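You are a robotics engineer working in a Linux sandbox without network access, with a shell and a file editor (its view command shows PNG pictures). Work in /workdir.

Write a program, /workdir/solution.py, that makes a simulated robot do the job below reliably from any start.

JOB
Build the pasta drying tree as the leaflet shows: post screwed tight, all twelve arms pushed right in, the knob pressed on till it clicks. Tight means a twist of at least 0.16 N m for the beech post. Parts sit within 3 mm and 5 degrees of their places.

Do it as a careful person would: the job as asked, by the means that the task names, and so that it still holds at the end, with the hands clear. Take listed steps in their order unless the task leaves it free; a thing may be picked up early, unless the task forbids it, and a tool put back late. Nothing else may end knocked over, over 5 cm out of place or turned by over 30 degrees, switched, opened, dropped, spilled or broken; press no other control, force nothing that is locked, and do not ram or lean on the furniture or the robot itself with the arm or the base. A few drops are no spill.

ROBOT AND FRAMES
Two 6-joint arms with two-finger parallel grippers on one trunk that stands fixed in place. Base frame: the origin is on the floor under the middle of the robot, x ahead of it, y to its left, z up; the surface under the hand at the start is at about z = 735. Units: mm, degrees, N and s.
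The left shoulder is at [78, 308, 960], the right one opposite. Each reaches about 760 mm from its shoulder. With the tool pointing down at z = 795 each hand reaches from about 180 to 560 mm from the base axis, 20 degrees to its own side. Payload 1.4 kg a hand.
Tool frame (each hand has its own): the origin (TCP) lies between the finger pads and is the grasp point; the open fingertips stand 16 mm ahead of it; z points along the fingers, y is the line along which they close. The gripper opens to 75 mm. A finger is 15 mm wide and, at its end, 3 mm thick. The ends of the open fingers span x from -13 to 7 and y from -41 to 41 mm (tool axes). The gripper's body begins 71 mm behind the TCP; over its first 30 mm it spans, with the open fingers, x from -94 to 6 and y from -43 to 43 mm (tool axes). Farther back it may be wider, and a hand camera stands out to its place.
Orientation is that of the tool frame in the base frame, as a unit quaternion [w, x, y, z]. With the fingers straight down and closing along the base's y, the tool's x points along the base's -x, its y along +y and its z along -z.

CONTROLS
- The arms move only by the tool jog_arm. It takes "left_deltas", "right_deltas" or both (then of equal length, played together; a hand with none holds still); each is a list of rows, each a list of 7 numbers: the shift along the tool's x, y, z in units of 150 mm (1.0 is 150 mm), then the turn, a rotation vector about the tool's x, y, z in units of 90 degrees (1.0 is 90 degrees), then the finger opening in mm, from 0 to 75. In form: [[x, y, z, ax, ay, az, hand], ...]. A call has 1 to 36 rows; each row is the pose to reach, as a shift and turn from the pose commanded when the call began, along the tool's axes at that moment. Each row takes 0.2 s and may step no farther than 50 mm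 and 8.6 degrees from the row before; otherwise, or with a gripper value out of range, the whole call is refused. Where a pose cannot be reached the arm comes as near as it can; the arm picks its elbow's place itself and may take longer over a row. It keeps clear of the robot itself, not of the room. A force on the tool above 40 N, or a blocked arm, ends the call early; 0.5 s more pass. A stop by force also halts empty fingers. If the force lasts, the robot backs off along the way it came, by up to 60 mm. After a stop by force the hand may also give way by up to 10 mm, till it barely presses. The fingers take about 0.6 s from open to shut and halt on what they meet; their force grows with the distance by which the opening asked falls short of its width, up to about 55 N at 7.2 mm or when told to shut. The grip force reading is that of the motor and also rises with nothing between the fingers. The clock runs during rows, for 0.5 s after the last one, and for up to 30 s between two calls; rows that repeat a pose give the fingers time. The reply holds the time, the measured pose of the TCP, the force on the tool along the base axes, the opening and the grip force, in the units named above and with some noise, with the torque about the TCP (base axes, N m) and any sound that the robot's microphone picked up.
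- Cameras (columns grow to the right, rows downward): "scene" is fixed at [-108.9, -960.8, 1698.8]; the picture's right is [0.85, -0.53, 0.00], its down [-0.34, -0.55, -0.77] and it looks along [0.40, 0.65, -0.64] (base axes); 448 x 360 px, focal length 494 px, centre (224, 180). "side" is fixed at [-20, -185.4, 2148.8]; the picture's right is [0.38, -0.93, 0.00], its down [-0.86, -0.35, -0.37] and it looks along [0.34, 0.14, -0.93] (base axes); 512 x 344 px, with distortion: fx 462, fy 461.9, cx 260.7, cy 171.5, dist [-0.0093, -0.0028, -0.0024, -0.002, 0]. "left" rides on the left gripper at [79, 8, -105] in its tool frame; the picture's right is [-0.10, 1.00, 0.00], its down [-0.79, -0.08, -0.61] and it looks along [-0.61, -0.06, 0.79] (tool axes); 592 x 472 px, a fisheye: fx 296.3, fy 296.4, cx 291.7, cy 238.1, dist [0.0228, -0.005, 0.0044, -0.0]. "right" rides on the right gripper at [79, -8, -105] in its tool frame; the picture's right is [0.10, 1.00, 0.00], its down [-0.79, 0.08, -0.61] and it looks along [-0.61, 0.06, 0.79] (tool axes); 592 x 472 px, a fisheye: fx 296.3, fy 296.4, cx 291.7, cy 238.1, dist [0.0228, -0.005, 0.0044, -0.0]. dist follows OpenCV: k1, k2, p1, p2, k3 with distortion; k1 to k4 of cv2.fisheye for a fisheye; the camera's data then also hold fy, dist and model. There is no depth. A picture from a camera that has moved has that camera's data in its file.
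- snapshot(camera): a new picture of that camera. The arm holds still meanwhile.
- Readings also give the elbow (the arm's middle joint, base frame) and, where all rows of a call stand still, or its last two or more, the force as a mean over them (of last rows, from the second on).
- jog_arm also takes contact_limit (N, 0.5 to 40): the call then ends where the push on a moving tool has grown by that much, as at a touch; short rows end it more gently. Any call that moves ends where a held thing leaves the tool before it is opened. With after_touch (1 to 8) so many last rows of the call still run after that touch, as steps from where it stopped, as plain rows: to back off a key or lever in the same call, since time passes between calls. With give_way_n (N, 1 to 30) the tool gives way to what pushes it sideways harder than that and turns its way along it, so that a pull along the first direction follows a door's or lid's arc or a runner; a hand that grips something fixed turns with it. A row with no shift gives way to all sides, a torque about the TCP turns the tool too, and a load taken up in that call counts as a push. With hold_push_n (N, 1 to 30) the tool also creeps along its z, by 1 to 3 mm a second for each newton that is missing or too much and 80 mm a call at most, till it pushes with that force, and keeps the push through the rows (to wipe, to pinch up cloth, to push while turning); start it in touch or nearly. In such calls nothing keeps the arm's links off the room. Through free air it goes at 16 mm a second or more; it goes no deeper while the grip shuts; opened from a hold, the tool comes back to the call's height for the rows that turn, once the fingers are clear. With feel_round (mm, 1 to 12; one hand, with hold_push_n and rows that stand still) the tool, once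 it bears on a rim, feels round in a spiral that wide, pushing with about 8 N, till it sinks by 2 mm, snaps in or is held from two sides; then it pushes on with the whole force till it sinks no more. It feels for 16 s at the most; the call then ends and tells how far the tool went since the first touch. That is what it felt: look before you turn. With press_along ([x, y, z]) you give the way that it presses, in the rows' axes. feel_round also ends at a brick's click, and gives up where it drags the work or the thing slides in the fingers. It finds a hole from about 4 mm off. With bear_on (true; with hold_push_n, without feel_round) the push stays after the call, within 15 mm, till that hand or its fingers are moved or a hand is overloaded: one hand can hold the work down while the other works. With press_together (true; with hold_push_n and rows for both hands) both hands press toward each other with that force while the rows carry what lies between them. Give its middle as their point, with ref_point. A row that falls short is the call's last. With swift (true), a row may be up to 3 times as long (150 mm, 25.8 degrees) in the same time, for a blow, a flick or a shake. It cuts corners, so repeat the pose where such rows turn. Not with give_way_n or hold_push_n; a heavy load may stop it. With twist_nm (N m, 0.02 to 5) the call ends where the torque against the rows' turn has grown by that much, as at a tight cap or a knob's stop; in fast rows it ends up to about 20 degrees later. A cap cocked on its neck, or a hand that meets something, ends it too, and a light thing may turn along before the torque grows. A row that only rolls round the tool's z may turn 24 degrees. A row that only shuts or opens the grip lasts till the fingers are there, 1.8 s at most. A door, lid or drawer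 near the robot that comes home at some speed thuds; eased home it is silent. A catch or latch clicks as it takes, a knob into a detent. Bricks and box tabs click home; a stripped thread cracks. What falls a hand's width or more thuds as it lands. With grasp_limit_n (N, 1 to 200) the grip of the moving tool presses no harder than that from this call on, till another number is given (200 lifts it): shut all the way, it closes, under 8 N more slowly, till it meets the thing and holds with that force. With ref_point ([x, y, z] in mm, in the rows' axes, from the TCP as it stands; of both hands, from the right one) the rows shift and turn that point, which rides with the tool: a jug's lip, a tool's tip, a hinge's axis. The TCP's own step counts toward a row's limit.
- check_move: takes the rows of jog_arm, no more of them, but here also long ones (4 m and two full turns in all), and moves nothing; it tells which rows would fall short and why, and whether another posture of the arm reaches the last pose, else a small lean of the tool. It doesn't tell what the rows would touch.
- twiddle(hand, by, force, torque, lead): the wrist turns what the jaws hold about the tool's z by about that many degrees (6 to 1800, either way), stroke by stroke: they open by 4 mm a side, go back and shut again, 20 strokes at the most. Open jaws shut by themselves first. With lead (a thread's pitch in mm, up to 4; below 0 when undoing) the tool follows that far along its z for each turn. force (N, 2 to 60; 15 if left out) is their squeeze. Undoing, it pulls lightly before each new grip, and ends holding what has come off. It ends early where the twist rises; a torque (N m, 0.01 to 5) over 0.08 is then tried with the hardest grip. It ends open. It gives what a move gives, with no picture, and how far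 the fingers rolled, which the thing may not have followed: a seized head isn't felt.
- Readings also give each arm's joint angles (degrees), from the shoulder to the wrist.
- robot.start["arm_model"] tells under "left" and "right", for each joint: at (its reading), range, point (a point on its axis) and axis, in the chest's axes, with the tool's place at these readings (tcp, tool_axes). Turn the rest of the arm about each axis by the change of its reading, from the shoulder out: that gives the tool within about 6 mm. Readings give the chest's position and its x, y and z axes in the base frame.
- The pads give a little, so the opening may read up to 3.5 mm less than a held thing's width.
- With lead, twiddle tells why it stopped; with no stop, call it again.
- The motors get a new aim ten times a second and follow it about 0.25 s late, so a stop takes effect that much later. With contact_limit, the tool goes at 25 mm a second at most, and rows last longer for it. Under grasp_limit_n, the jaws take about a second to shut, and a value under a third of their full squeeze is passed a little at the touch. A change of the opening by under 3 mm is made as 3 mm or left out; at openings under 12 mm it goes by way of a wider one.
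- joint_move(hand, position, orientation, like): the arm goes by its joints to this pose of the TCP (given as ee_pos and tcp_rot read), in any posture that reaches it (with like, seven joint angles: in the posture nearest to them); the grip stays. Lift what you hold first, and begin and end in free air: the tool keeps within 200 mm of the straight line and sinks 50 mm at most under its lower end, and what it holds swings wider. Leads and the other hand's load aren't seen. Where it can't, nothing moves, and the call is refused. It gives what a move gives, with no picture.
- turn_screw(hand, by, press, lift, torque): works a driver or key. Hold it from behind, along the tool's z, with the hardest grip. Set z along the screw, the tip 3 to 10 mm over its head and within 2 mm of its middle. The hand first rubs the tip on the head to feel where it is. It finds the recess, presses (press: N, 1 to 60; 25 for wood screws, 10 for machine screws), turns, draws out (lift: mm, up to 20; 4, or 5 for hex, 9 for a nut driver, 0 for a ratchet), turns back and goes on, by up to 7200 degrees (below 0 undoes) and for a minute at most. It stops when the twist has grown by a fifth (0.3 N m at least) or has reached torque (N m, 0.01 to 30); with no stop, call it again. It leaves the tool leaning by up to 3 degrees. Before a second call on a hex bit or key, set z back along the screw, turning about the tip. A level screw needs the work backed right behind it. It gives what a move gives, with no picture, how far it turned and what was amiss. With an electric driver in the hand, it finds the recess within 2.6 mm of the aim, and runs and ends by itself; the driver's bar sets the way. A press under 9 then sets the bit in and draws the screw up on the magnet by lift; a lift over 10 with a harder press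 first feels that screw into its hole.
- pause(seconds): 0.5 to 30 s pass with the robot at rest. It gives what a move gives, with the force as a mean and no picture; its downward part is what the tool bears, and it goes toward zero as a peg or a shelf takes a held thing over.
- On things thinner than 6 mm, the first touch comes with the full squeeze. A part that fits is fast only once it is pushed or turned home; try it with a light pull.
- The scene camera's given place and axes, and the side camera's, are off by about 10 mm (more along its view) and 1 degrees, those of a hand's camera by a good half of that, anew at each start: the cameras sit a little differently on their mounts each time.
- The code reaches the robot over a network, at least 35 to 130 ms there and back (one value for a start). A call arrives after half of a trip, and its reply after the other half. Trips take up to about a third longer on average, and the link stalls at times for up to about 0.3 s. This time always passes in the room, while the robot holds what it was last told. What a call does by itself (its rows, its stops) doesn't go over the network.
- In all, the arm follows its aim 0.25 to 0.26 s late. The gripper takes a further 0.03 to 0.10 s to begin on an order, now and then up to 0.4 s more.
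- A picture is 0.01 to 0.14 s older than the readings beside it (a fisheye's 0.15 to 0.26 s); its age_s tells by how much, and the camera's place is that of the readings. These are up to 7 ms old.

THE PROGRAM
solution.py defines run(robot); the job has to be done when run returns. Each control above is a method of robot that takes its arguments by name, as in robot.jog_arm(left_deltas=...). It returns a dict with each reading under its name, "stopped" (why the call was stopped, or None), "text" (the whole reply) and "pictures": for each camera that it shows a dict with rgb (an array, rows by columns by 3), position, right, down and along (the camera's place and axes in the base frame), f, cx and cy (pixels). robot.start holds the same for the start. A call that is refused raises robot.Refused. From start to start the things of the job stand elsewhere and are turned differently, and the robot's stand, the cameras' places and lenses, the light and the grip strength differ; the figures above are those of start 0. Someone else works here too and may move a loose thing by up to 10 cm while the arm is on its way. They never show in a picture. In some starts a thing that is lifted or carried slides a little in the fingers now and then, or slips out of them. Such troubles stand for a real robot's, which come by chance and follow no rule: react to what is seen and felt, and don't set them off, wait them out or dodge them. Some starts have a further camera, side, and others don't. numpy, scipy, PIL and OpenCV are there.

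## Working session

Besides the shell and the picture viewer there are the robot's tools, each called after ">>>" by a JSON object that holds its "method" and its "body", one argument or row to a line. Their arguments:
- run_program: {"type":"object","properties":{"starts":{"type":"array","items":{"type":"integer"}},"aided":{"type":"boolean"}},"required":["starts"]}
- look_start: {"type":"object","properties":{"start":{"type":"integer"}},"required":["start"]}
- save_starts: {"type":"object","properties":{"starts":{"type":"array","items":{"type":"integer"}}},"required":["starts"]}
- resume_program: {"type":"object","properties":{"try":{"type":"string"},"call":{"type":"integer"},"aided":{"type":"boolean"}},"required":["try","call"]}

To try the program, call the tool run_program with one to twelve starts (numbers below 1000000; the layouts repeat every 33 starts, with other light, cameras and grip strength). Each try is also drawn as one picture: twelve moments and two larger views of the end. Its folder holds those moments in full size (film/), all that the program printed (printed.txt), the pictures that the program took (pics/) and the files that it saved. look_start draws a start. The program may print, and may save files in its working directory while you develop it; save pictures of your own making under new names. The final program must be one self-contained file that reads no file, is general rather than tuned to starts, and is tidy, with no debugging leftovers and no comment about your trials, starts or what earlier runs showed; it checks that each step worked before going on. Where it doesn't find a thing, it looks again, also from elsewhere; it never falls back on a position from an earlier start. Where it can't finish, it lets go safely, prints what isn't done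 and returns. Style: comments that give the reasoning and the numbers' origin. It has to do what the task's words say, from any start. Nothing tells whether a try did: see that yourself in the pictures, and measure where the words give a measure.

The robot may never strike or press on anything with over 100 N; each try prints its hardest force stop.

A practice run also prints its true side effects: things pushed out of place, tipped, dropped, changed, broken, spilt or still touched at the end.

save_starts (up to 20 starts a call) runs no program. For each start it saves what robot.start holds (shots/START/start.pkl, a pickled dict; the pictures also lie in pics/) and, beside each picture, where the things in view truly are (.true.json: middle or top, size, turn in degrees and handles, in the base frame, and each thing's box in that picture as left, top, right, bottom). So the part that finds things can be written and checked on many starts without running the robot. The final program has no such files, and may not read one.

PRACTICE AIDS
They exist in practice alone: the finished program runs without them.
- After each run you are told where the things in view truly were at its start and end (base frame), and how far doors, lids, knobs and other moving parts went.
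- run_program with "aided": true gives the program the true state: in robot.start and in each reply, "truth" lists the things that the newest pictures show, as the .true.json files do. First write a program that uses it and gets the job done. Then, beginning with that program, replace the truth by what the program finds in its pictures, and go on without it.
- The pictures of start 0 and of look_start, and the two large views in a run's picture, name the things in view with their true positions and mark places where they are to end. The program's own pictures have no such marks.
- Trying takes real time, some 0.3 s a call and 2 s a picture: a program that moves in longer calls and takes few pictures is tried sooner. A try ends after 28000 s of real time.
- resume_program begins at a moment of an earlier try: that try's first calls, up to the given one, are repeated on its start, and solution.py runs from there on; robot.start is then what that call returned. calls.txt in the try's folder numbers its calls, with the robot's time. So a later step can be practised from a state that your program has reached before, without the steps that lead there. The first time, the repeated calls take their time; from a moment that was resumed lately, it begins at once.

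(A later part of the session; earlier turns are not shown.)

View /workdir/v/m.png

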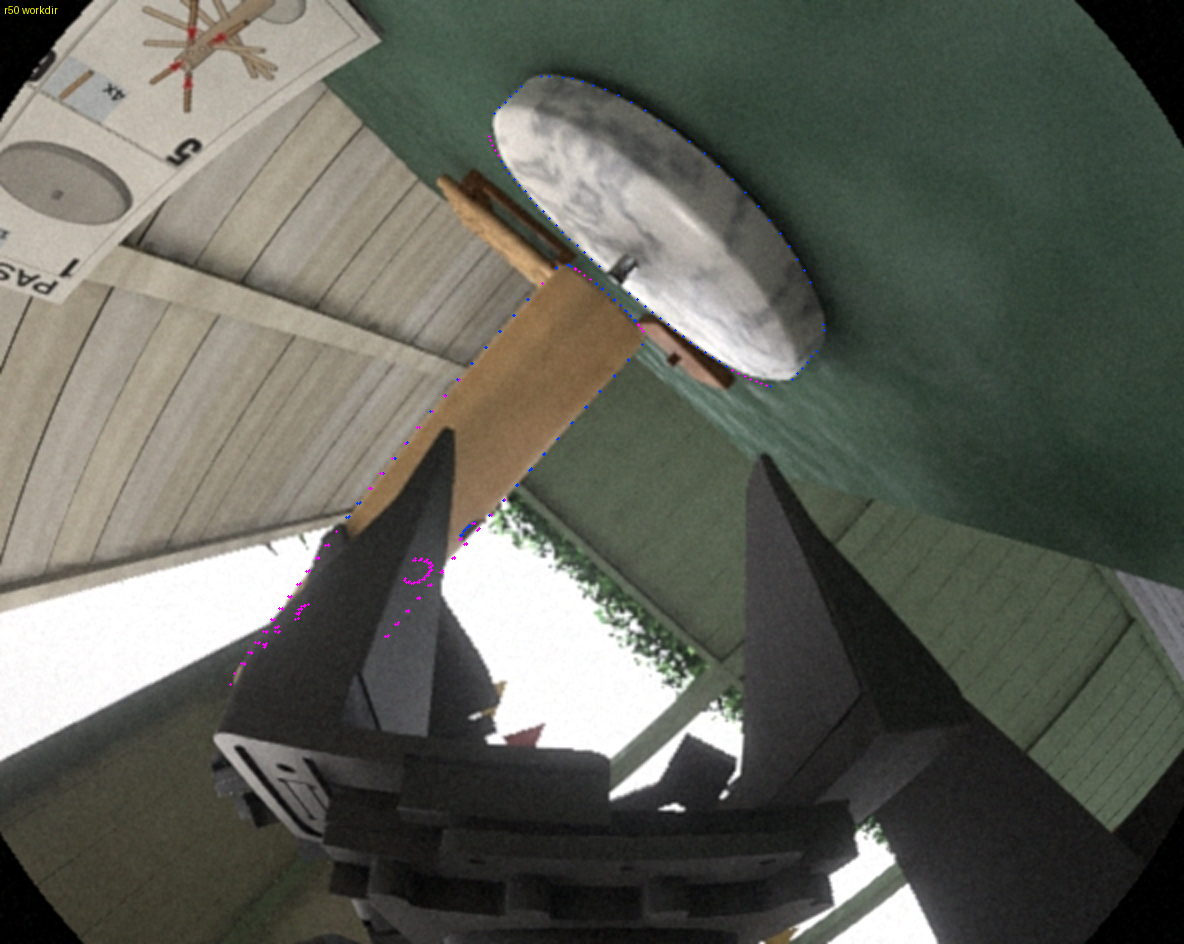

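```bash
cd /workdir; python3 - <<'E'
from sub import sub
fb='''FINGER_BALLS = np.array([[3, 1.5, 13, 3], [-4, 1.5, 13, 3], [0, 3, 1, 5], [-15, 3, 0, 5], [0, 5, -15, 6],
                         [-15, 5, -15, 6], [-30, 5, -17, 6], [-4, 9, -35, 10], [-25, 9, -35, 10],
                         [-46, 8, -36, 9], [-8, 13, -56, 14], [-37, 13, -56, 14], [-64, 11, -58, 12]])
'''
sub(3,"# The hand as balls (x, y, z, radius) in the tool frame: a finger from its inner face, then the rest.\n"+fb,"# The hand without its fingers, as balls (x, y, z, radius) in the tool frame.\n")
sub(2,"FINGER_TIP = np.array([6.1, 38.8, 15.9])\n","FINGER_TIP = np.array([6.1, 38.8, 15.9])\n# The same finger as balls (x, y, z, radius), with y from its inner face.\n"+fb)
sub(2,'''def hidden(eye,''','''def finger_balls(opening):
    finger = FINGER_BALLS + [0, opening / 2, 0, 0]
    return np.vstack([finger, finger * [1, -1, 1, 1]])


def hidden(eye,''')
sub(3,'''        finger = FINGER_BALLS + [0, (max(arm.grip, arm.width) if width is None else width) / 2, 0, 0]
        hand = [finger, finger * [1, -1, 1, 1], BODY_BALLS]
''','''        hand = [finger_balls(max(arm.grip, arm.width) if width is None else width), BODY_BALLS]
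''')
sub(2,'''        others = self.solids([thing], frames=True) if thing.solids else []
''','''        others = self.solids([thing], frames=True) if thing.solids else []
        if thing.holder is not arm:             # in a strong light the fingers do not look black
            balls = finger_balls(arm.width)
            others += [Solid(None, at, at, r - 1.5) for at, r in zip(carry(arm.tool(view.q), balls[:, :3]), balls[:, 3])]
''')
E
cat > t_cmp.py <<'E'
"""old control flow, each match also with the new code"""
import sys,os,copy,numpy as np,replay,collections
new=replay.load('.')
for name in sys.argv[1:]:
    d='/workdir/runs/'+name
    g={'__name__':'sol'}; exec(compile(open(d+'/solution.py').read(),'old','exec'),g)
    T=g['Tracker']; m0=T.match; R=collections.defaultdict(list)
    def match(s,view,thing):
        if not hasattr(view,'alt'):
            view.alt=copy.copy(view); new['View'].classify(view.alt)
        st=s.random.bit_generator.state
        b=new['Tracker'].match(s,view.alt,thing); s.random.bit_generator.state=st
        a=m0(s,view,thing)
        if a: R[thing.name+('H' if thing.holder else '')].append((a.share,b.share if b else np.nan))
        if a and (not b and a.share>.5 and thing.name!='dowel' or b and b.share<a.share-.15): print('   ',g['DBG']['n'],thing.name,round(a.share,2),b and round(b.share,2))
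        return a
    T.match=match; os.makedirs('/tmp/rp'+name,exist_ok=True); os.chdir('/tmp/rp'+name)
    try: g['run'](replay.Fake(d,0,g))
    except replay.Done as e: print(name,'ended',e)
    print(name,' | '.join(f'{k} {len(v)} {np.mean(v,0)[0]:.2f}>{np.nanmean(v,0)[1]:.2f} +{sum(b>a+.1 for a,b in v)} -{sum(b<a-.1 for a,b in v)} none{sum(np.isnan(b) for a,b in v)}' for k,v in R.items()),flush=True)
E
(timeout 570 python3 t_cmp.py 020_start25 020_start41 020_start16 > /tmp/a.txt 2>&1 &  timeout 570 python3 t_cmp.py 020_start30 020_start56 020_start17 020_start43 > /tmp/b.txt 2>&1; wait); grep -hv "^Trouble\|^The tree" /tmp/a.txt /tmp/b.txt | cut -c1-420
```

```text
020_start25 fingersH 32 0.98>0.98 +0 -0 none0 | rack 14 0.81>0.95 +6 -0 none0 | dowel 216 0.74>0.87 +72 -0 none0 | foot 22 0.94>0.94 +0 -0 none0 | post 14 0.75>0.87 +5 -0 none0 | knob 35 0.89>0.89 +0 -0 none0 | knobH 6 0.65>0.65 +0 -0 none0 | postH 23 0.70>0.74 +3 -0 none0 | tree 119 0.89>0.90 +0 -0 none0 | dowelH 99 0.74>0.82 +36 -0 none0
020_start41 fingersH 32 0.86>0.86 +0 -0 none0 | rack 16 0.98>0.98 +0 -0 none0 | dowel 250 0.95>0.95 +0 -0 none0 | foot 19 0.86>0.86 +0 -0 none0 | post 19 0.89>0.89 +0 -0 none0 | knob 41 0.77>0.77 +0 -0 none0 | knobH 15 0.78>0.78 +0 -0 none0 | postH 14 0.69>0.71 +2 -0 none0 | tree 245 0.82>0.82 +1 -0 none0 | dowelH 37 0.79>0.81 +5 -0 none0
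020_start16 fingersH 8 0.97>0.97 +0 -0 none0 | rack 16 0.98>0.98 +0 -0 none0 | dowel 129 0.92>0.92 +0 -0 none0 | foot 16 0.95>0.95 +0 -0 none0 | post 15 0.96>0.96 +0 -0 none0 | knob 27 0.87>0.87 +0 -0 none0 | knobH 24 0.79>0.79 +0 -0 none0 | postH 15 0.68>0.68 +0 -0 none0 | tree 78 0.87>0.88 +0 -0 none0 | dowelH 34 0.83>0.83 +0 -0 none0
020_start30 fingersH 12 0.98>0.98 +0 -0 none0 | rack 14 0.99>0.99 +0 -0 none0 | dowel 167 0.93>0.93 +0 -0 none0 | foot 44 0.87>0.88 +0 -0 none0 | post 16 0.94>0.94 +0 -0 none0 | knob 15 0.88>0.88 +0 -0 none0 | knobH 22 0.79>0.79 +0 -0 none0 | postH 105 0.55>0.59 +5 -0 none0 | tree 87 0.84>0.84 +0 -0 none0 | dowelH 26 0.88>0.88 +0 -0 none0
    15 dowel 0.89 0.71
020_start56 fingersH 16 0.98>0.98 +0 -0 none0 | rack 16 0.90>0.98 +6 -0 none0 | dowel 188 0.85>0.90 +29 -1 none1 | foot 17 0.94>0.94 +0 -0 none0 | post 16 0.84>0.88 +3 -0 none0 | knob 20 0.90>0.90 +0 -0 none0 | knobH 21 0.73>0.73 +0 -0 none0 | postH 18 0.66>0.73 +7 -0 none0 | tree 93 0.87>0.87 +0 -0 none0 | dowelH 47 0.77>0.91 +27 -0 none0
020_start17 fingersH 8 0.96>0.96 +0 -0 none0 | rack 14 0.98>0.98 +0 -0 none0 | dowel 121 0.94>0.94 +0 -0 none0 | foot 15 0.92>0.92 +0 -0 none0 | post 14 0.94>0.94 +0 -0 none0 | knob 11 0.88>0.88 +0 -0 none0 | knobH 21 0.77>0.77 +0 -0 none0 | postH 18 0.71>0.74 +0 -0 none0 | tree 68 0.89>0.89 +0 -0 none0 | dowelH 24 0.85>0.85 +0 -0 none0
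020_start43 fingersH 8 0.97>0.97 +0 -0 none0 | rack 14 0.99>0.99 +0 -0 none0 | dowel 134 0.90>0.90 +0 -0 none0 | foot 16 0.96>0.96 +0 -0 none0 | post 18 0.89>0.89 +0 -0 none0 | knob 12 0.90>0.90 +0 -0 none0 | knobH 12 0.83>0.83 +0 -0 none0 | postH 15 0.71>0.78 +6 -0 none0 | tree 86 0.88>0.89 +0 -0 none0 | dowelH 42 0.86>0.86 +0 -0 none0
```

```bash
cd /workdir; python3 replay.py runs/020_start30 exp=go.py "ck=runs/020_start30/ck_12_*" 2>&1 | tail -1; grep -E "see . post|post off" /tmp/rp/dbg.txt | tail -14 | cut -c1-150; python3 mont.py v/m.png 1 1 crop=100,100,800,750 v/r48.png; rm v/r*.png
```

```text
Trouble: the post does not take the thread.
[148]   see l post n=65 share=0.69 m=6 res=0.23 [-4.51 -1.44  0.2  -0.55  1.63  0.06 -0.28] held off [-0.8 -1.4 -1.4]
[148]   see l post n=65 share=0.69 m=5 res=0.20 [-4.57 -1.47  0.19 -0.56  1.66  0.08 -0.28] held off [-0.8 -1.4 -1.4]
[150]   see r post n=57 share=0.80 m=0 res=0.14 [-0.46 -0.35  0.1  -0.08  0.15 -0.02  0.01] held off [-0.3 -2.1 -1.7]
[150]   see r post n=57 share=0.78 m=0 res=0.17 [-0.47 -0.37  0.14 -0.09  0.15 -0.    0.01] held off [-0.3 -2.1 -1.6]
[150]   see r post n=57 share=0.78 m=0 res=0.17 [-0.47 -0.37  0.14 -0.09  0.15 -0.    0.01] held off [-0.3 -2.1 -1.6]
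[150] post off [10.51  0.2  -4.2  -0.22 -3.24  0.02]
[153]   see r post n=89 share=0.77 m=12 res=0.24 [-0.97  2.97 -0.8   0.3   0.14  0.09 -0.14] held off [-0.8 -0.3 -2.7]
[153]   see r post n=88 share=0.76 m=12 res=0.25 [-1.08  2.85 -0.77  0.11  0.33  0.14 -0.13] held off [-0.4  0.  -2.7]
[153]   see r post n=88 share=0.77 m=12 res=0.26 [-1.12  2.84 -0.76  0.08  0.37  0.14 -0.13] held off [-0.4  0.1 -2.7]
[153] post off [ 1.34 -2.06 -6.34  0.03 -0.25  0.  ]
[155]   see r post n=90 share=0.81 m=5 res=0.23 [-0.7   0.55 -0.34  0.04  0.02  0.04 -0.13] held off [-0.4 -0.4 -2.4]
[155]   see r post n=89 share=0.83 m=4 res=0.22 [-1.42  0.25 -0.34 -0.15  0.46  0.01 -0.15] held off [-0.1 -0.3 -2.4]
[155]   see r post n=89 share=0.82 m=4 res=0.22 [-1.41  0.26 -0.34 -0.15  0.46  0.02 -0.14] held off [-0.1 -0.3 -2.4]
[155] post off [ 0.94 -1.12 -0.49 -0.22 -0.31  0.  ]
```

View /workdir/v/m.png

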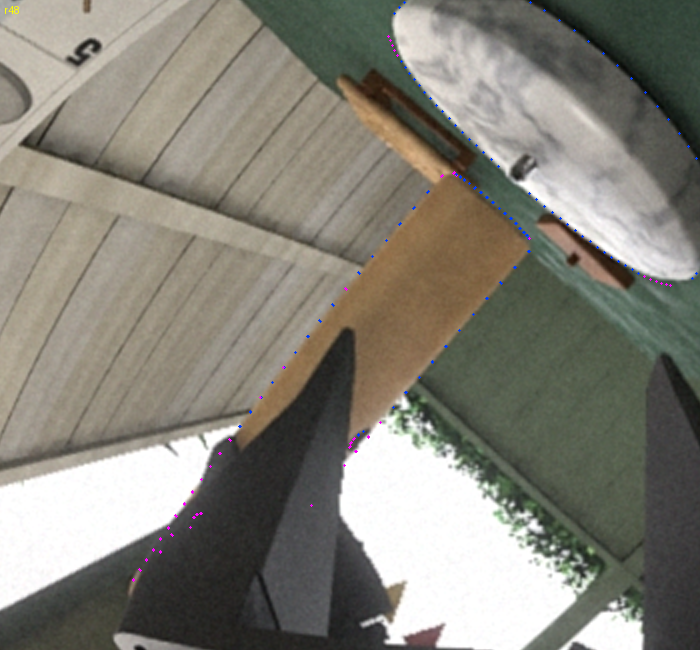

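```bash
cd /workdir; python3 - <<'E'
from sub import sub
sub(2,'''            balls = finger_balls(arm.width)
            others += [Solid(None, at, at, r - 1.5) for''','''            balls = finger_balls(arm.width + 6)
            others += [Solid(None, at, at, r + 1) for''')
E
python3 replay.py runs/020_start30 exp=go.py "ck=runs/020_start30/ck_12_*" 2>&1 | tail -1; grep -E "^\[(48|50|52)\].*see . post" /tmp/rp/dbg.txt | cut -c1-150;  rm v/r*.png; W=160 ./lg.sh 020_start25 394 545 'route|viewpoint|see . rack|review|TRUTH' | grep -vE "see . (dowel|knob) n=.*\] off|play|see . fingers" | grep -E "left|see l|MISH|pressed|entered|crept|CHECK" | cut -c1-130 | head -120
```

```text
replay ended: jog_arm vs snapshot at 123
[48]   see r post n=64 share=0.66 m=14 res=0.30 [-1.58  1.81 -1.81  0.24  0.21  0.14  0.12] held off [-1.2 -0.1 -3.3]
[48]   see r post n=65 share=0.64 m=1 res=0.27 [-2.22 -0.31 -2.02 -0.36  0.5   0.12 -0.04] held off [-1.2 -0.9 -3.5]
[48]   see r post n=65 share=0.64 m=1 res=0.27 [-2.24 -0.38 -2.01 -0.37  0.51  0.12 -0.04] held off [-1.2 -1.  -3.5]
[50]   see r post n=69 share=0.54 m=3 res=0.32 [-0.52  0.18 -0.36 -0.09 -0.02  0.21 -0.03] held off [-1.7  0.2 -3. ]
[50]   see r post n=70 share=0.49 m=4 res=0.18 [-0.69 -0.97 -0.14 -0.1   0.25 -0.03  0.22] held off [-1.3 -0.9 -2.8]
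[50]   see r post n=69 share=0.49 m=3 res=0.21 [-0.66 -0.83 -0.15 -0.11  0.19  0.02  0.17] held off [-1.4 -0.8 -2.8]
[52]   see r post n=70 share=0.56 m=8 res=0.26 [-0.76 -0.04 -0.24  0.16  0.18  0.04  0.2 ] held off [-1.1 -0.7 -2.1]
[52]   see r post n=70 share=0.53 m=2 res=0.24 [-1.24 -0.9  -0.25 -0.15  0.5  -0.03  0.15] held off [-0.9 -0.9 -2.1]
[52]   see r post n=70 share=0.53 m=2 res=0.26 [-1.24 -0.89 -0.26 -0.14  0.5  -0.03  0.15] held off [-0.9 -0.9 -2.1]
[394] left in [0.9484690067214339, 0.8369098712446351] [-0.09 0.71 -17.68]
[394] CHECKPOINT fit_level5
[401] see l dowel n=54 share=0.79 m=51 res=0.45 [-1.28 -1.63 -10.59 0.67 4.3 -0.71 0.11] held off [-2.6 1.5 -3.4]
[401] see l dowel n=54 share=0.86 m=31 res=0.51 [-1.13 -1.75 -11.69 0.72 4.66 -0.74 0.16] held off [-2.4 1.4 -4.1]
[401] see l dowel n=54 share=0.86 m=29 res=0.50 [-1.03 -1.79 -11.74 0.72 4.65 -0.74 0.17] held off [-2.3 1.3 -4.1]
[404] see l tree n=117 share=0.89 m=2 res=0.24 [0.67 -0.2 -0.06 0.19 -0.12 0.04 -0.03] off [0.2 1. -0.3]
[404] see l dowel n=56 share=0.54 m=4 res=0.27 [-0.91 -0.16 0.28 -0.26 -0.08 -0.13 0.07] held off [-0.2 4.3 -4.5]
[407] see l tree n=104 share=0.92 m=1 res=0.23 [0.31 -0.75 -0.05 0.02 -0.05 -0.02 0.02] off [-0. 0.4 -0.3]
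[407] tip left [-0.62 3.13 14.5] [False, False]
[411] see l dowel n=53 share=0.81 m=16 res=0.29 [0.65 -1.04 0.02 -0.07 -0.09 -0.17 0.13] held off [-4.4 -0.3 -4.]
[411] see l dowel n=53 share=0.81 m=16 res=0.27 [0.88 -0.96 -0.18 -0.04 -0.14 -0.17 0.13] held off [-4.2 -0.3 -4.2]
[411] see l dowel n=53 share=0.81 m=17 res=0.26 [0.82 -1.01 -0.43 -0.08 -0.07 -0.18 0.15] held off [-4.2 -0.3 -4.4]
[415] see l tree n=125 share=0.82 m=5 res=0.22 [1.91 0.29 0.1 0.24 -0.25 2.69 0.03] off [1.1 0.7 -0.2]
[415] see l dowel n=58 share=0.44 m=3 res=0.37 [-0.65 -0.28 0.17 -0.19 -0.06 -0.11 0.03] held off [0.3 3.6 -4.1]
[418] see l tree n=112 share=0.87 m=5 res=0.20 [-0.73 -1.71 -1.16 -0.04 0.15 -0.14 0.06] off [-0.8 -0.4 -1.5]
[418] tip left [-0.57 0.01 13.32] [False, True]
[419] CHECKPOINT lined5
[420] tip left [-1.29 -2.28 8.37] -8
[421] tip left [-2.46 -1.6 3.91] -5
[422] tip left [-1.85 -1. 3.84] -4
[422] crept
[423] tip left [4.4 0.55 2.05] 6
[424] tip left [-1.69 3.99 0.76] felt
[426] entered
[429] see l dowel n=50 share=0.68 m=17 res=0.32 [-0.26 -1.01 -0.08 0.04 -0.15 -0.07 0.2] held off [-5.8 -0.6 -4.2]
[429] see l dowel n=49 share=0.67 m=3 res=0.20 [2.18 1.04 4.47 1.34 -2.13 0.1 0.03] held off [-4.6 0.4 -2.3]
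[429] see l dowel n=49 share=0.69 m=2 res=0.21 [2.31 1.15 4.89 1.43 -2.27 0.11 0.02] held off [-4.5 0.5 -2.1]
[431] see l tree n=109 share=0.92 m=3 res=0.18 [1.43 -0.04 -1.3 0.14 0.05 -0.03 0.12] off [1.3 0.1 -1.7]
[431] see l dowel n=58 share=0.55 m=5 res=0.36 [-0.68 -0.28 0.44 -0.56 -0.19 -0.37 0.06] held off [0.3 4.7 -4.2]
[433] see l tree n=112 share=0.92 m=3 res=0.17 [-0.77 -0.93 -0.44 0.01 -0.01 -0.25 0.15] off [0.5 -1.4 -1.1]
[433] tip left [1.11 -0.12 13.5] [False]
[433] CHECKPOINT lined5
[435] tip left [-5.28 -4.42 6.37] -8
[436] tip left [-2.55 -1.17 5.29] -5
[437] tip left [-3.28 -0.05 4.1] -4
[437] crept
[438] tip left [3.51 1.61 2.62] 6
[440] tip left [-8.63 2.12 -5.62] felt
[441] tip left [-2.63 -2.18 -10.46] 11
[442] tip left [-0.79 -3.62 -16.79] 16
[442] entered
[443] pressed [48.65 27.85]
[448] see l dowel n=52 share=0.36 m=9 res=0.45 [0.18 0.2 -1. 0.08 -0.11 0.01 -0.23] held off [-5.7 -0.8 -9.2]
[448] see l dowel n=52 share=0.73 m=21 res=0.18 [6.82 3.93 15.46 6.27 -9.76 -0.01 0.14] held off [-4.7 -0.6 -6.1]
[448] see l dowel n=51 share=0.74 m=6 res=0.28 [6.8 3.85 14.42 6.12 -9.52 -0.02 0.16] held off [-4.6 -0.6 -6.8]
[452] see l tree n=113 share=0.87 m=1 res=0.20 [1.41 2.81 -0.14 0.12 0.05 0.19 0.1] off [0.6 0.5 -0.9]
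[452] see l dowel n=58 share=0.76 m=8 res=0.37 [-1.08 -0.52 1.69 -0.79 -0.14 -0.45 0.17] held off [1.5 4.9 -4.9]
[455] see l tree n=122 share=0.88 m=3 res=0.19 [-1.13 -1.05 -0.62 0.01 0.1 -0.07 0.09] off [-1.8 -0.6 -1.]
[455] tip left [-0.7 -0.79 12.93] [True, False]
[456] CHECKPOINT lined5
[457] tip left [-1.92 -4.88 8.08] -8
[458] tip left [-0.83 -2.89 5.54] -5
[459] tip left [-1.15 -0.52 4.53] -4
[460] tip left [-1.68 -1.56 3.99] -4
[462] crept
[463] tip left [2.59 -0.38 2.41] 6
[467] tip left [-4.87 4.02 -2.96] felt
[468] tip left [3. 3.5 -4.03] 11
[469] tip left [5.96 3.77 -5.41] 16
[469] entered
[472] see l dowel n=55 share=0.42 m=9 res=0.32 [0.94 1.01 0.1 0.29 -0.47 -0.01 -0.14] held off [-3.3 0.2 -8.5]
[472] see l dowel n=55 share=0.72 m=17 res=0.23 [4.08 2.21 14.2 5.4 -8.22 -0.18 0.15] held off [-2.9 -0.1 -6.1]
[472] see l dowel n=56 share=0.71 m=7 res=0.21 [4.13 2.25 12.9 5.22 -7.98 -0.15 0.21] held off [-2.8 -0. -7.]
[474] see l tree n=109 share=0.92 m=1 res=0.14 [1.37 1.07 -0.09 0.14 0.05 0.34 0.03] off [0.3 1. -0.5]
[474] see l dowel n=59 share=0.73 m=6 res=0.26 [-0.28 -0.4 0.98 -0.66 -0.04 -0.28 0.16] held off [1.9 5. -5.7]
[476] see l tree n=119 share=0.89 m=3 res=0.21 [-1.37 -1.1 -0.51 -0.07 0.11 -0.05 0.1] off [-1. -0.5 -0.8]
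[476] tip left [-0.26 -1.36 10.66] [True]
[476] CHECKPOINT lined5
[478] tip left [-1.19 -1.36 8.42] -8
[479] tip left [-0.9 -0.66 4.07] -5
[480] tip left [-1. -0.69 3.98] -4
[480] crept
[481] tip left [3.81 1.52 2.56] 6
[483] tip left [-0.82 3.42 0.49] felt
[483] entered
[486] see l dowel n=59 share=0.71 m=3 res=0.18 [-0.06 -0.15 0.22 0.12 -0.2 -0.01 0.16] held off [-3.1 0.4 -7.4]
[486] see l dowel n=57 share=0.72 m=2 res=0.21 [0.24 -0.11 0.08 0.26 -0.37 -0.03 0.14] held off [-2.8 0.5 -7.8]
[486] see l dowel n=57 share=0.72 m=2 res=0.20 [0.29 -0.09 -0.03 0.27 -0.38 -0.03 0.14] held off [-2.8 0.5 -7.9]
[488] see l tree n=109 share=0.92 m=1 res=0.17 [0.73 1.1 -0.5 0.02 0.03 0.18 0.06] off [0.6 1.2 -1.]
[488] see l dowel n=60 share=0.63 m=8 res=0.21 [-0.55 0.07 1.27 -0.45 -0.08 -0.21 0.21] held off [1.5 4.9 -5.1]
[490] see l tree n=118 share=0.89 m=2 res=0.17 [-1.25 -0.72 -0.36 -0.06 0.12 -0.09 0.09] off [-0.5 0.2 -0.9]
[490] tip left [1.11 -1.01 11.42] [True]
[490] CHECKPOINT lined5
[492] tip left [-2.55 0.55 7.76] -8
[493] tip left [-2.04 0.26 4.95] -5
[494] tip left [-2.02 1.01 4.79] -4
[494] crept
[495] tip left [1.79 2.57 1.91] 6
[497] tip left [-2.55 4.88 -2.56] felt
[498] tip left [1.31 4.24 -2.67] 11
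[498] entered
[499] MISHAP Traceback (most recent call last):
[516] see l tree n=111 share=0.93 m=1 res=0.20 [1.08 2.02 -0.5 0.14 -0.19 0.87 -0.04] off [1.9 2.4 -1.2]
[516] see l tree n=158 share=0.87 m=0 res=0.20 [-0.52 0.7 0.06 -0.02 0.07 0.1 0.02] off [0.8 1.2 -0.7]
[516] see l tree n=31 share=0.94 m=2 res=0.11 [-2.35 -1.73 0.62 -0.11 0.11 -0.21 -0.03] off [-1.2 -0.7 -0.2]
[516] CHECKPOINT fit_level5
[518] see l tree n=111 share=0.87 m=1 res=0.21 [0.5 -0.09 0.22 -0.02 -0.04 0.03 0.09] off [0.7 0.5 -0.6]
[518] see l dowel n=58 share=0.48 m=6 res=0.10 [-0.01 0.87 0.03 -0.08 -0.1 -0.17 0.06] held off [2.3 6.4 -6.8]
[521] see l tree n=118 share=0.91 m=2 res=0.21 [-0.86 -0.46 -0.8 -0.04 0.14 -0.03 0.08] off [-0.5 0.5 -1.6]
[521] tip left [-1.3 -1.82 10.87] [False, True]
[525] see l dowel n=56 share=0.59 m=14 res=0.26 [-0.56 -0.27 0.38 0.26 -0.28 -0.11 0.22] held off [-3.5 -0.4 -7.]
[525] see l dowel n=56 share=0.63 m=5 res=0.14 [1.03 0.86 11.71 3.2 -5.1 0.01 0.06] held off [-2.4 0.2 -3.]
[525] see l dowel n=56 share=0.65 m=1 res=0.23 [1.02 0.9 12.22 3.3 -5.27 0.02 0.05] held off [-2.4 0.2 -2.8]
[525] MISHAP Traceback (most recent call last):
[541] see l tree n=109 share=0.94 m=1 res=0.16 [2.1 1.71 -0.85 0.14 -0.03 0.77 -0.05] off [1.9 2. -1.6]
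[541] see l tree n=141 share=0.93 m=1 res=0.18 [-1.28 0.83 0.09 0.08 0.02 -0.35 0.01] off [-0. 1. -0.8]
[541] see l tree n=39 share=0.97 m=1 res=0.13 [-1.68 -1.08 0.75 -0.11 0.12 -0.08 -0.01] off [-0.9 -0.4 -0.1]
[541] CHECKPOINT fit_level5
[543] see l tree n=115 share=0.85 m=11 res=0.32 [0.75 -3.63 1.94 -0.11 0. -0.12 0.06] off [0.8 -3. 1.1]
[543] MISHAP ake({arm: (dowel, grasp) for arm, (dowel, _, grasp) in picks.items()})
```

```bash
cd /workdir; W=200 ./lg.sh 020_start25 395 402 'route|viewpoint|see . rack|review|TRUTH|see r|play r' | cut -c1-170; python3 - <<'E'
import json
L={l['n']:l for l in map(json.loads,open('/workdir/runs/020_start25/calls.jsonl'))}
for n in (329,344,358,396,401):
    if L[n]['name']!='snapshot': continue
    th=L[n]['r']['truth']; th=th['things'] if isinstance(th,dict) else th
    print(n,[(t['name'][:6],t['centre'],t['yaw'],t['tilt']) for t in th if t['centre'][1]>150 and t['centre'][2]<840 and 'leaf' not in t['name']])
E
```

```text
[395] play l rows=10 t=683.2 at [512.6 275.6 814.2] lag [-0.7 2.4 -1.3 -0. 0.1 0.7] F [0.1 0.2 1.3] w 28.4 
[396] see l dowel n=71 share=0.90 m=3 res=0.12 [-1.5 1.2 -0.71 0.1 0.4 0.11 0.16] off [-1.8 4.4 -0.4]
[398] play l rows=7 t=685.6 at [543.6 273. 763.6] lag [-0.2 0.3 -0.5 0.2 -0.1 0.5] F [-4.4 0.9 1.8] w 28.4 
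[399] play l rows=2 t=686.9 at [544.3 272.8 763.6] lag [-0.9 0.5 -0.5 0.1 0.1 0.3] F [-1.6 0.3 0.5] w 10.6 {'grasp_limit_n': 200} 
[400] play l rows=4 t=688.3 at [543. 272.6 804.7] lag [0.4 0.6 3.4 0.2 -0.1 0.4] F [0. 1.1 -1.6] w 10.6 
[401] see l dowel n=54 share=0.79 m=51 res=0.45 [-1.28 -1.63 -10.59 0.67 4.3 -0.71 0.11] held off [-2.6 1.5 -3.4]
[401] see l dowel n=54 share=0.86 m=31 res=0.51 [-1.13 -1.75 -11.69 0.72 4.66 -0.74 0.16] held off [-2.4 1.4 -4.1]
[401] see l dowel n=54 share=0.86 m=29 res=0.50 [-1.03 -1.79 -11.74 0.72 4.65 -0.74 0.17] held off [-2.3 1.3 -4.1]
344 [('dowel ', [571.0, 265.0, 757.0], -9.0, 0), ('dowel ', [331.0, 448.0, 741.0], 90.0, 0)]
358 [('dowel ', [571.0, 265.0, 757.0], -9.0, 0), ('dowel ', [331.0, 448.0, 741.0], 90.0, 0)]
396 [('dowel ', [571.0, 265.0, 757.0], -9.0, 0), ('arm ho', [561.0, 209.0, 746.0], -99.0, 0)]
401 [('dowel ', [571.0, 266.0, 798.0], -9.0, 0), ('arm ho', [561.0, 209.0, 746.0], -100.0, 0)]
```

```bash
cd /workdir; W=200 ./lg.sh 020_start25 222 238 'route|viewpoint|see . rack|review|TRUTH|see r|play r|see l (dowel|fing)' | cut -c1-170 | head -14;  W=200 ./lg.sh 020_start25 331 366 'route|viewpoint|see |review|TRUTH|play r' | cut -c1-170 | grep -v "at \[.* 10[0-9][0-9]" | head -30
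```

```text
[223] play l rows=10 t=423.8 at [329.8 423.8 786.2] lag [-0.2 0.6 -1.1 0.5 0. 0.2] F [-0.2 0.7 2.] w 10.6 
[224] play l rows=9 t=426.3 at [328.5 425.3 751.1] lag [0.6 -0.3 -2.6 -0. -0.1 0.1] F [-0.9 -3. 12.] w 10.6 
[225] play l rows=10 t=429.1 at [327.3 388.3 798.] lag [0.7 1.1 1.2 0.4 -0.2 0.2] F [0.7 1.1 -1.6] w 28.7 
[226] play l rows=10 t=431.8 at [254.5 439.9 1039.3] lag [-0.5 -0.1 1.5 -0. 0. -0.2] F [1.1 0.4 -1.3] w 28.7 
[228] play l rows=5 t=436.7 at [280.3 321.9 1052.3] lag [-0.5 -0.3 0.3 0.2 0.2 -0.2] F [1.9 0.7 1.8] w 74.9 
[231] play l rows=9 t=439.6 at [434.2 240.7 1044.3] lag [0.6 0. -1. 0.2 -0. 0.3] F [-3.7 0. -2.5] w 74.9 
[234] play l rows=10 t=442.6 at [343.2 140.2 1042.3] lag [-0.1 -0.9 0.4 -0.2 -0.3 -0.5] F [0.1 -0.1 -1.7] w 74.9 
[237] play l rows=10 t=445.6 at [409.6 361.2 1041.7] lag [-0.7 -0.7 -0.7 0. 0.3 -0.3] F [-0.9 0. 0.] w 74.9 
[331] left in [0.9298892988929889, 0.8085106382978723] [0.1 0.56 -15.96]
[331] level done [365.13 -44. 758.91] 16.37
[331] CHECKPOINT fit_level4
[331] plan dowel -inf None
[331] MISHAP owels
[345] foot 0.9 [366. -45. 0.]
[345] stray 0.5 [330. 450. 0.] -90 6.0
[345] CHECKPOINT fit_level4
[345] plan dowel -inf None
[345] MISHAP owels
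[359] foot 0.9 [366. -45. 0.]
[359] stray 0.69 [330. 450. 0.] -90 6.0
[359] stray 0.53 [570. 267. 0.] -10 26.0
[359] CHECKPOINT fit_level4
[360] play l rows=14 t=634.4 at [337.4 379.7 820.7] lag [-0. 2. -0.3 0.5 -0.2 0.6] F [-0.3 -0.5 1.5] w 30.4 
[361] play l rows=3 t=635.7 at [330.2 387.1 803.9] lag [0.7 2.3 0.7 0.4 -0. 0.4] F [0.2 -0.4 0.2] w 30.4 
[364] play l rows=8 t=638.3 at [331. 421. 753.] lag [-0.4 0.2 -0.2 -0.4 0.1 -0.3] F [-0.2 -0.7 2.] w 30.4 
[365] play l rows=2 t=639.5 at [330.9 420.7 752.8] lag [-0.3 0.5 -0.1 -0.2 -0.1 -0.] F [-0.2 -0.5 0.9] w 10.6 {'grasp_limit_n': 200} 
[366] play l rows=5 t=641.2 at [331. 421.2 796.4] lag [-0.4 0. 1.2 -0.2 -0. 0.1] F [-0.9 -0.9 -1.] w 10.6 
```

```bash
cd /workdir; python3 t_draw.py 020_start25 401 >/dev/null; cp v/r401.png v/old401.png; python3 replay.py runs/020_start25 exp=go.py "ck=runs/020_start25/ck_394_*" 2>&1 | tail -1; grep -E "^\[(401|404|411|415)\].*see l dowel" /tmp/rp/dbg.txt | cut -c1-150; python3 mont.py v/m.png 2 1.5 crop=400,200,760,660 v/old401.png v/r401.png; rm v/r*.png
```

```text
replay ended: jog_arm vs snapshot at 429
[401]   see l dowel n=51 share=0.98 m=0 res=0.12 [ 0.32  0.12 -0.4   0.01  0.04  0.11 -0.  ] held off [-1.3  2.2  1.1]
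[404]   see l dowel n=51 share=0.66 m=0 res=0.21 [ 0.22  0.12 -0.15  0.09  0.03  0.06  0.04] held off [-2.1  3.3  0.1]
[411]   see l dowel n=48 share=0.98 m=1 res=0.14 [ 0.21  0.03  0.01  0.03 -0.11 -0.05  0.03] held off [-2.4  2.3  0.1]
[415]   see l dowel n=52 share=0.57 m=0 res=0.24 [-0.14 -0.05  0.33 -0.07 -0.03 -0.08  0.05] held off [-1.2  2.7  1.2]
```

View /workdir/v/m.png

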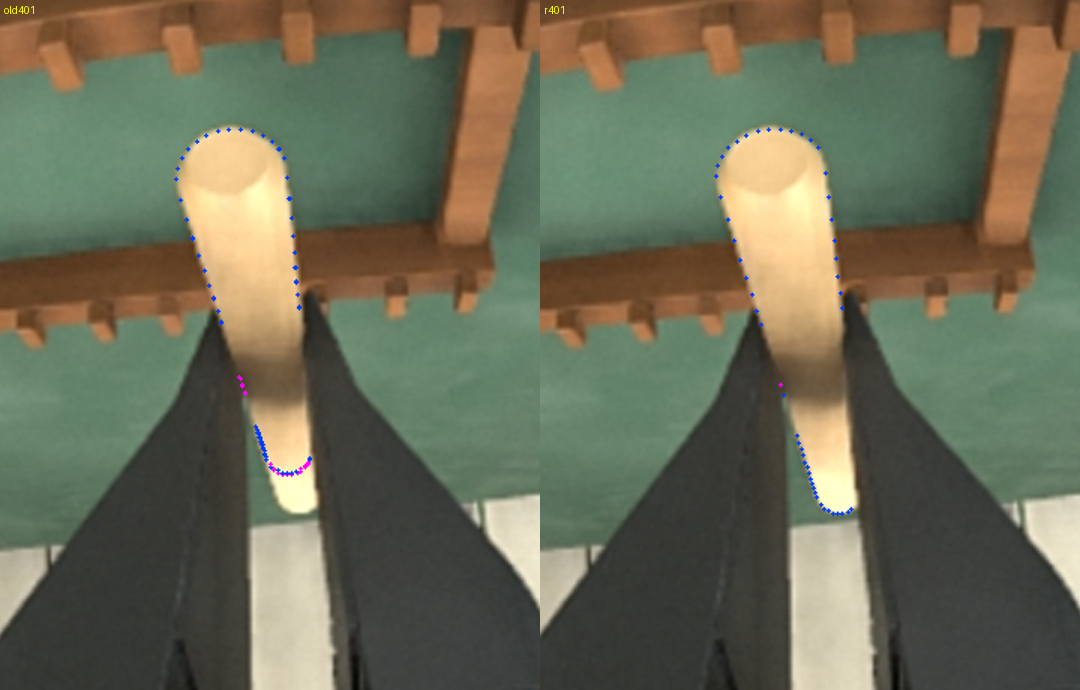

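```bash
cd /workdir; python3 - <<'E'
import glob,numpy as np,cv2,re
from PIL import Image
R=[]
for f in sorted(glob.glob('shots/*/pics/*left.png')+glob.glob('shots/*/pics/*right.png')+glob.glob('runs/02*/pics/00[0-3]*t.png')):
    im=np.float32(Image.open(f).convert('RGB')); r,g,b=cv2.split(np.log(cv2.GaussianBlur(im,(0,0),0.6)+4)); red,blue=r-g,b-g
    t=((red+blue<-0.28)&(red<-0.04)&(blue<0))&(g>3.5)
    R.append((round(float(np.exp(np.median(g[t]))-4)),f.split('/')[1],f[-9:-4],round(float(np.median(red[t])),2),round(float(np.median(blue[t])),2)))
R.sort(); print(len(R),R[:6],R[-12:],sep='\n'); a=np.array([r[3:] for r in R]); print(a.min(0),a.max(0))
E
```

```text
114
[(72, '15', 'right', -0.27, -0.17), (80, '020_start18', 'right', -0.16, -0.23), (80, '18', 'right', -0.16, -0.23), (83, '020_start18', 'right', -0.15, -0.22), (83, '020_start27', '_left', -0.18, -0.2), (84, '10', 'right', -0.23, -0.18)]
[(124, '020_start25', 'right', -0.23, -0.17), (124, '19', '_left', -0.22, -0.15), (125, '32', '_left', -0.24, -0.18), (127, '19', 'right', -0.23, -0.15), (130, '020_start17', '_left', -0.25, -0.19), (130, '17', '_left', -0.25, -0.19), (132, '020_start56', '_left', -0.21, -0.18), (141, '2', '_left', -0.26, -0.14), (143, '29', 'right', -0.12, -0.29), (146, '020_start25', '_left', -0.25, -0.18), (158, '020_start25', '_left', -0.25, -0.18), (158, '25', '_left', -0.25, -0.18)]
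[-0.34 -0.29] [-0.12 -0.1 ]
```

```bash
cd /workdir; cat > t_gain.py <<'E'
"""new code replayed from checkpoints, each match also on brightened pictures"""
import sys,os,copy,numpy as np,replay,collections,glob
d='/workdir/runs/020_start25'; R=collections.defaultdict(list)
for ck in (12,115,268,300,394):
    g=replay.load(d,['exp=/workdir/go.py','ck='+glob.glob(d+f'/ck_{ck}_*')[0]])
    T=g['Tracker']; m0=T.match
    def match(s,view,thing):
        if view.arm.name=='right' or thing.name=='dowel' and not thing.holder and g['DBG']['n']%2: return m0(s,view,thing)
        if not hasattr(view,'alt'):
            alt=[]
            for k in (1.1,1.2):
                v=copy.copy(view); v.rgb=np.minimum(255,view.rgb*k); v.classify(); alt.append(v)
            view.alt=alt
        b=[m0(s,v,thing) for v in view.alt]; a=m0(s,view,thing)
        if a: R[thing.name+('H' if thing.holder else '')].append([a.share]+[x.share if x else 0 for x in b]+[np.linalg.norm((x.twist-a.twist)[:3]) if x else 0 for x in b])
        return a
    T.match=match; os.chdir('/tmp/rp'); F=replay.Fake(d,ck,g); F.L=F.L[:70 if ck==12 else 25]
    try: g['run'](F)
    except replay.Done as e: pass
    os.chdir('/workdir')
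for k,v in R.items(): print(k,len(v),np.mean(v,0).round(2),np.max(v,0)[3:].round(1),np.min(v,0)[:3].round(2))
E
python3 t_gain.py | grep -v ck_; python3 - <<'E'
from sub import sub
sub(2,"np.maximum(red, 0.36 - blue)","np.maximum(red, np.minimum(0.52 - 2 * blue, 0.45))")
E
python3 t_gain.py | grep -v ck_
```

```text
knob 2 [0.95 0.95 0.95 0.05 0.11] [0.1 0.2] [0.95 0.95 0.95]
foot 5 [1.   1.   1.   0.1  0.18] [0.1 0.3] [1. 1. 1.]
post 2 [0.82 0.74 0.62 0.23 0.32] [0.3 0.5] [0.73 0.61 0.57]
knobH 3 [0.81 0.81 0.81 0.03 0.02] [0. 0.] [0.8 0.8 0.8]
dowel 8 [0.98 0.75 0.59 0.26 0.67] [0.9 1.5] [0.88 0.55 0.51]
postH 9 [0.68 0.58 0.52 0.75 0.87] [2.3 3.3] [0.59 0.27 0.  ]
tree 11 [0.95 0.95 0.95 0.13 0.33] [0.3 1. ] [0.92 0.92 0.92]
dowelH 10 [0.82 0.71 0.64 0.41 0.79] [1.5 2.9] [0.57 0.48 0.4 ]
Trouble: the right arm does not reach.
Trouble: the right arm does not reach.
knob 2 [0.95 0.95 0.95 0.05 0.11] [0.1 0.2] [0.95 0.95 0.95]
foot 5 [0.99 0.99 0.99 0.09 0.19] [0.1 0.3] [0.94 0.94 0.94]
post 2 [0.89 0.78 0.69 0.28 0.32] [0.4 0.5] [0.81 0.69 0.58]
knobH 3 [0.81 0.81 0.8  0.04 0.03] [0.1 0.1] [0.8 0.8 0.8]
dowel 8 [0.99 0.91 0.68 0.09 0.62] [0.2 1.6] [0.97 0.78 0.53]
postH 9 [0.69 0.64 0.57 0.38 0.46] [1.3 1.2] [0.63 0.42 0.19]
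tree 9 [0.96 0.95 0.96 0.08 0.19] [0.1 0.4] [0.92 0.92 0.93]
dowelH 8 [0.84 0.81 0.69 0.92 1.55] [4.9 4.9] [0.67 0.62 0.49]
```

```bash
cd /workdir; python3 - <<'E'
from sub import sub
sub(5,'''        before, twist, signs = None, 0, 0
''','''        before, twist, signs = None, 0, 0
        left, angle, follows = None, span, 1.0
''')
sub(5,'''            pattern, angle = veins(view, place(tree.pose)), span
''','''            pattern = veins(view, place(tree.pose))
''')
sub(5,'''                left = (self.facing() - FACING + 15) % 180 - 15
''','''                was, left = left, (self.facing() - FACING + 15) % 180 - 15
''')
sub(5,'''                angle = min(span, 7 + left / 0.55)      # the pads creep: the tree makes about half a stroke
''','''                if was is not None:             # the pads creep, so the tree makes only a part of a stroke
                    follows = np.clip((wrap(was - left - 60, 180) + 60) / angle + 0.15, 0.4, 1)
                angle = min(span, 7 + left / follows)
''')
sub(5,'''        for deeper in (3, 7, 10):               # the post's height is less sure than its place
''','''        for deeper, wide in ((3, 3.5), (5, 5), (8, 6.5)):   # each try feels farther
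''')
sub(5,'''            self.play({arm: self.feel({arm: (seat, -Z)}, 5, 3.5)[arm] + [(q + lag, 0) for q in turning]})
''','''            self.play({arm: self.feel({arm: (seat, -Z)}, 5, wide)[arm] + [(q + lag, 0) for q in turning]})
''')
E
grep -n "feel(" src/*.py; grep -n "def pushing" -A6 src/p3_motion.py; python3 replay.py runs/020_start56 exp=go.py "ck=runs/020_start56/ck_*screw_post0*" 2>&1 | tail -2; grep -E "^\[11[01]\]" runs/020_start56/dbg.txt | cut -c1-120; grep -E "^\[11[01]\]" /tmp/rp/dbg.txt | cut -c1-120; rm v/r*.png
```

```text
src/p5_post.py:314:    def feel(self, seats, force, wide):
src/p5_post.py:415:            self.play({arm: self.feel({arm: (seat, -Z)}, 5, wide)[arm] + [(q + lag, 0) for q in turning]})
src/p6_arms.py:150:                self.play(self.feel({arm: (self.aim(arm, self.depth(arm), aside), -self.mouth(arm)[:3, 2])
src/p6_arms.py:176:            self.play(self.feel(seats, 6, 3))
src/p6_arms.py:268:        self.play(self.feel({arm: (shifted(seat, -2 * Z), -Z)}, 4, 3.5))
58:def pushing(arm, path, force):
59-    """The joint path told so far beyond itself that the tool, held to it, exerts this force."""
60-    tool, points, axes = chain(arm.side, path)
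61-    return path + GIVE * dot(axes, np.cross(place(tool)[..., None, :] - points,
62-                                            np.asarray(force)[..., None, :])) / 1000
63-
64-
Trouble: the right arm does not reach.
replay ended: jog_arm vs snapshot at 176
[110] TRUTH marbl[415,-27,752,-78,0] beech[415,-27,884,-79,0] red t[281,-498,757,-139,0]
[110]   see r tree n=124 share=0.80 m=28 res=0.31 [ 0.77 14.55 -0.14  0.02  0.03  0.06  0.3 ] off [ 2.5  2.7 -0.5]
[110] veins 0.21
[111] holes 0.09 [0.09]
[111] hole slide 0.0
[111] MISHAP Traceback (most recent call last):
[110] TRUTH marbl[415,-27,752,-78,0] beech[415,-27,884,-79,0] red t[281,-498,757,-139,0]
[110]   see r tree n=122 share=0.80 m=28 res=0.31 [ 0.77 14.57 -0.11  0.02  0.01  0.05  0.29] off [ 2.5  2.7 -0.4]
[110] veins 0.21
[111] holes 0.09 [0.09]
[111] hole slide 0.0
[111] MISHAP Traceback (most recent call last):
```

```bash
cd /workdir; python3 pic.py 020_start56 110 111; W=170 ./lg.sh 020_start56 102 111 'XXX' | cut -c1-170; grep -n "def turned_to_holes" -A32 src/p2_vision.py
```

```text
[102] TRUTH marbl[404,-49,752,26,0] beech[404,-49,884,26,0] red t[281,-498,757,-139,0]
[102] see r tree n=127 share=0.73 m=18 res=0.37 [2.41 11.38 -0.02 -0.04 0. 0.06 0.24] off [1.9 1.7 -0.1]
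[102] veins 0.32
[103] holes 0.5 [0.5]
[103] hole slide 0.0
[103] see r tree n=136 share=0.72 m=3 res=0.41 [0.13 0.29 -0.09 0.02 0.01 3.53 0.2] off [2.1 1.2 -0.2]
[103] see l tree n=113 share=0.59 m=43 res=0.36 [-1.28 -5.06 -0.15 -0.14 -0.93 0.77 0.22] off [-1.3 -3.6 -0.3]
[103] review [('tree', ([0.72, 0.]))]
[103] facing -63.09 101.91
[104] play l rows=21 t=244.8 at [407.4 -51.5 841.5] lag [-7.3 -1.6 3.7 -1.3 1. -2.2] F [-1.5 0.2 0.3] w 42.5 {'grasp_limit_n': 30.0} 
[104] twist [-0.43 0.05 0.37]
[105] play l rows=17 t=248.8 at [406.2 -54.3 845.3] lag [-1.6 0.3 -0.1 -0.1 -0.1 0.] F [-0.9 4. 0.9] w 71.6 
[106] TRUTH marbl[411,-42,752,-36,0] beech[411,-42,884,-37,0] red t[281,-498,757,-139,0]
[106] see r tree n=126 share=0.77 m=24 res=0.39 [4.53 13.36 -0.08 -0.01 -0.07 -0.15 0.2] off [1.8 2. -0.2]
[106] veins 0.31
[107] holes 0.39 [0.39]
[107] hole slide 0.0
[107] see r tree n=127 share=0.76 m=4 res=0.35 [0.19 0.48 -0.14 0.03 -0.03 -0.1 0.21] off [1.8 1.7 -0.4]
[107] see l tree n=127 share=0.60 m=41 res=0.21 [-1.77 -5.36 -0.56 -0.34 -0.74 15.82 0.25] off [-1.6 -3.3 -0.9]
[107] review [('tree', ([0.76, 0.]))]
[107] facing 54.6 39.6
[108] play l rows=16 t=254.0 at [415. -36.9 841.3] lag [-8.3 -6.2 3.7 -1. 0.2 -3.6] F [-0.8 2.5 0.] w 42.8 {'grasp_limit_n': 30.0} 
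[108] twist [-0.06 -0.02 0.3]
[109] play l rows=13 t=257.2 at [413.4 -39.6 846.] lag [-0.4 0.1 -1. -0. -0. 0.3] F [-0.9 3.2 0.5] w 71.6 
[110] TRUTH marbl[415,-27,752,-78,0] beech[415,-27,884,-79,0] red t[281,-498,757,-139,0]
[110] see r tree n=124 share=0.80 m=28 res=0.31 [0.77 14.55 -0.14 0.02 0.03 0.06 0.3] off [2.5 2.7 -0.5]
[110] veins 0.21
[111] holes 0.09 [0.09]
[111] hole slide 0.0
[111] MISHAP Traceback (most recent call last):
672:def turned_to_holes(views, pose, holes, may_flip):
673-    """The post's pose turned about its axis, or end for end, to put the holes on the dark spots."""
674-    flip = frame(spin(0, 180), POST_H * Z)
675-    poses = np.array([pose @ end @ frame(spin(2, angle), slide * Z) for end in (frame(), flip)[:1 + may_flip]
676-                      for slide in (0, -4, 4) for angle in range(0, 360, 4)])
677-    ways = np.array([hole_frame(*hole)[:3, 2] for hole in holes])
678-    mouths = POST_R * ways + HOLE_Z[[level for level, _ in holes]][:, None] * Z
679-    score = 0
680-    for view in views:
681-        camera = view.camera()
682-        below, middle, above = (view.project(camera, carry(poses, mouths + dz * Z)) for dz in (-11, 0, 11))
683-        facing = dot(ways @ np.swapaxes(poses[:, :3, :3], 1, 2), unit(place(camera) - carry(poses, mouths)))
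684-        darker = np.minimum(sample(view.light, below), sample(view.light, above)) - sample(view.light, middle)
685-        wood = np.minimum(sample(view.maps, below), sample(view.maps, above))[..., 0]
686-        score = score + (ramp(facing, 0.3, 0.6) * wood * (np.clip(darker, 0, 0.6) - 0.1)).sum(1)
687-    dbg("holes", score.max(), score.reshape(-1, 270).max(1))  #D
688-    return poses[score.argmax()], score.max()
```

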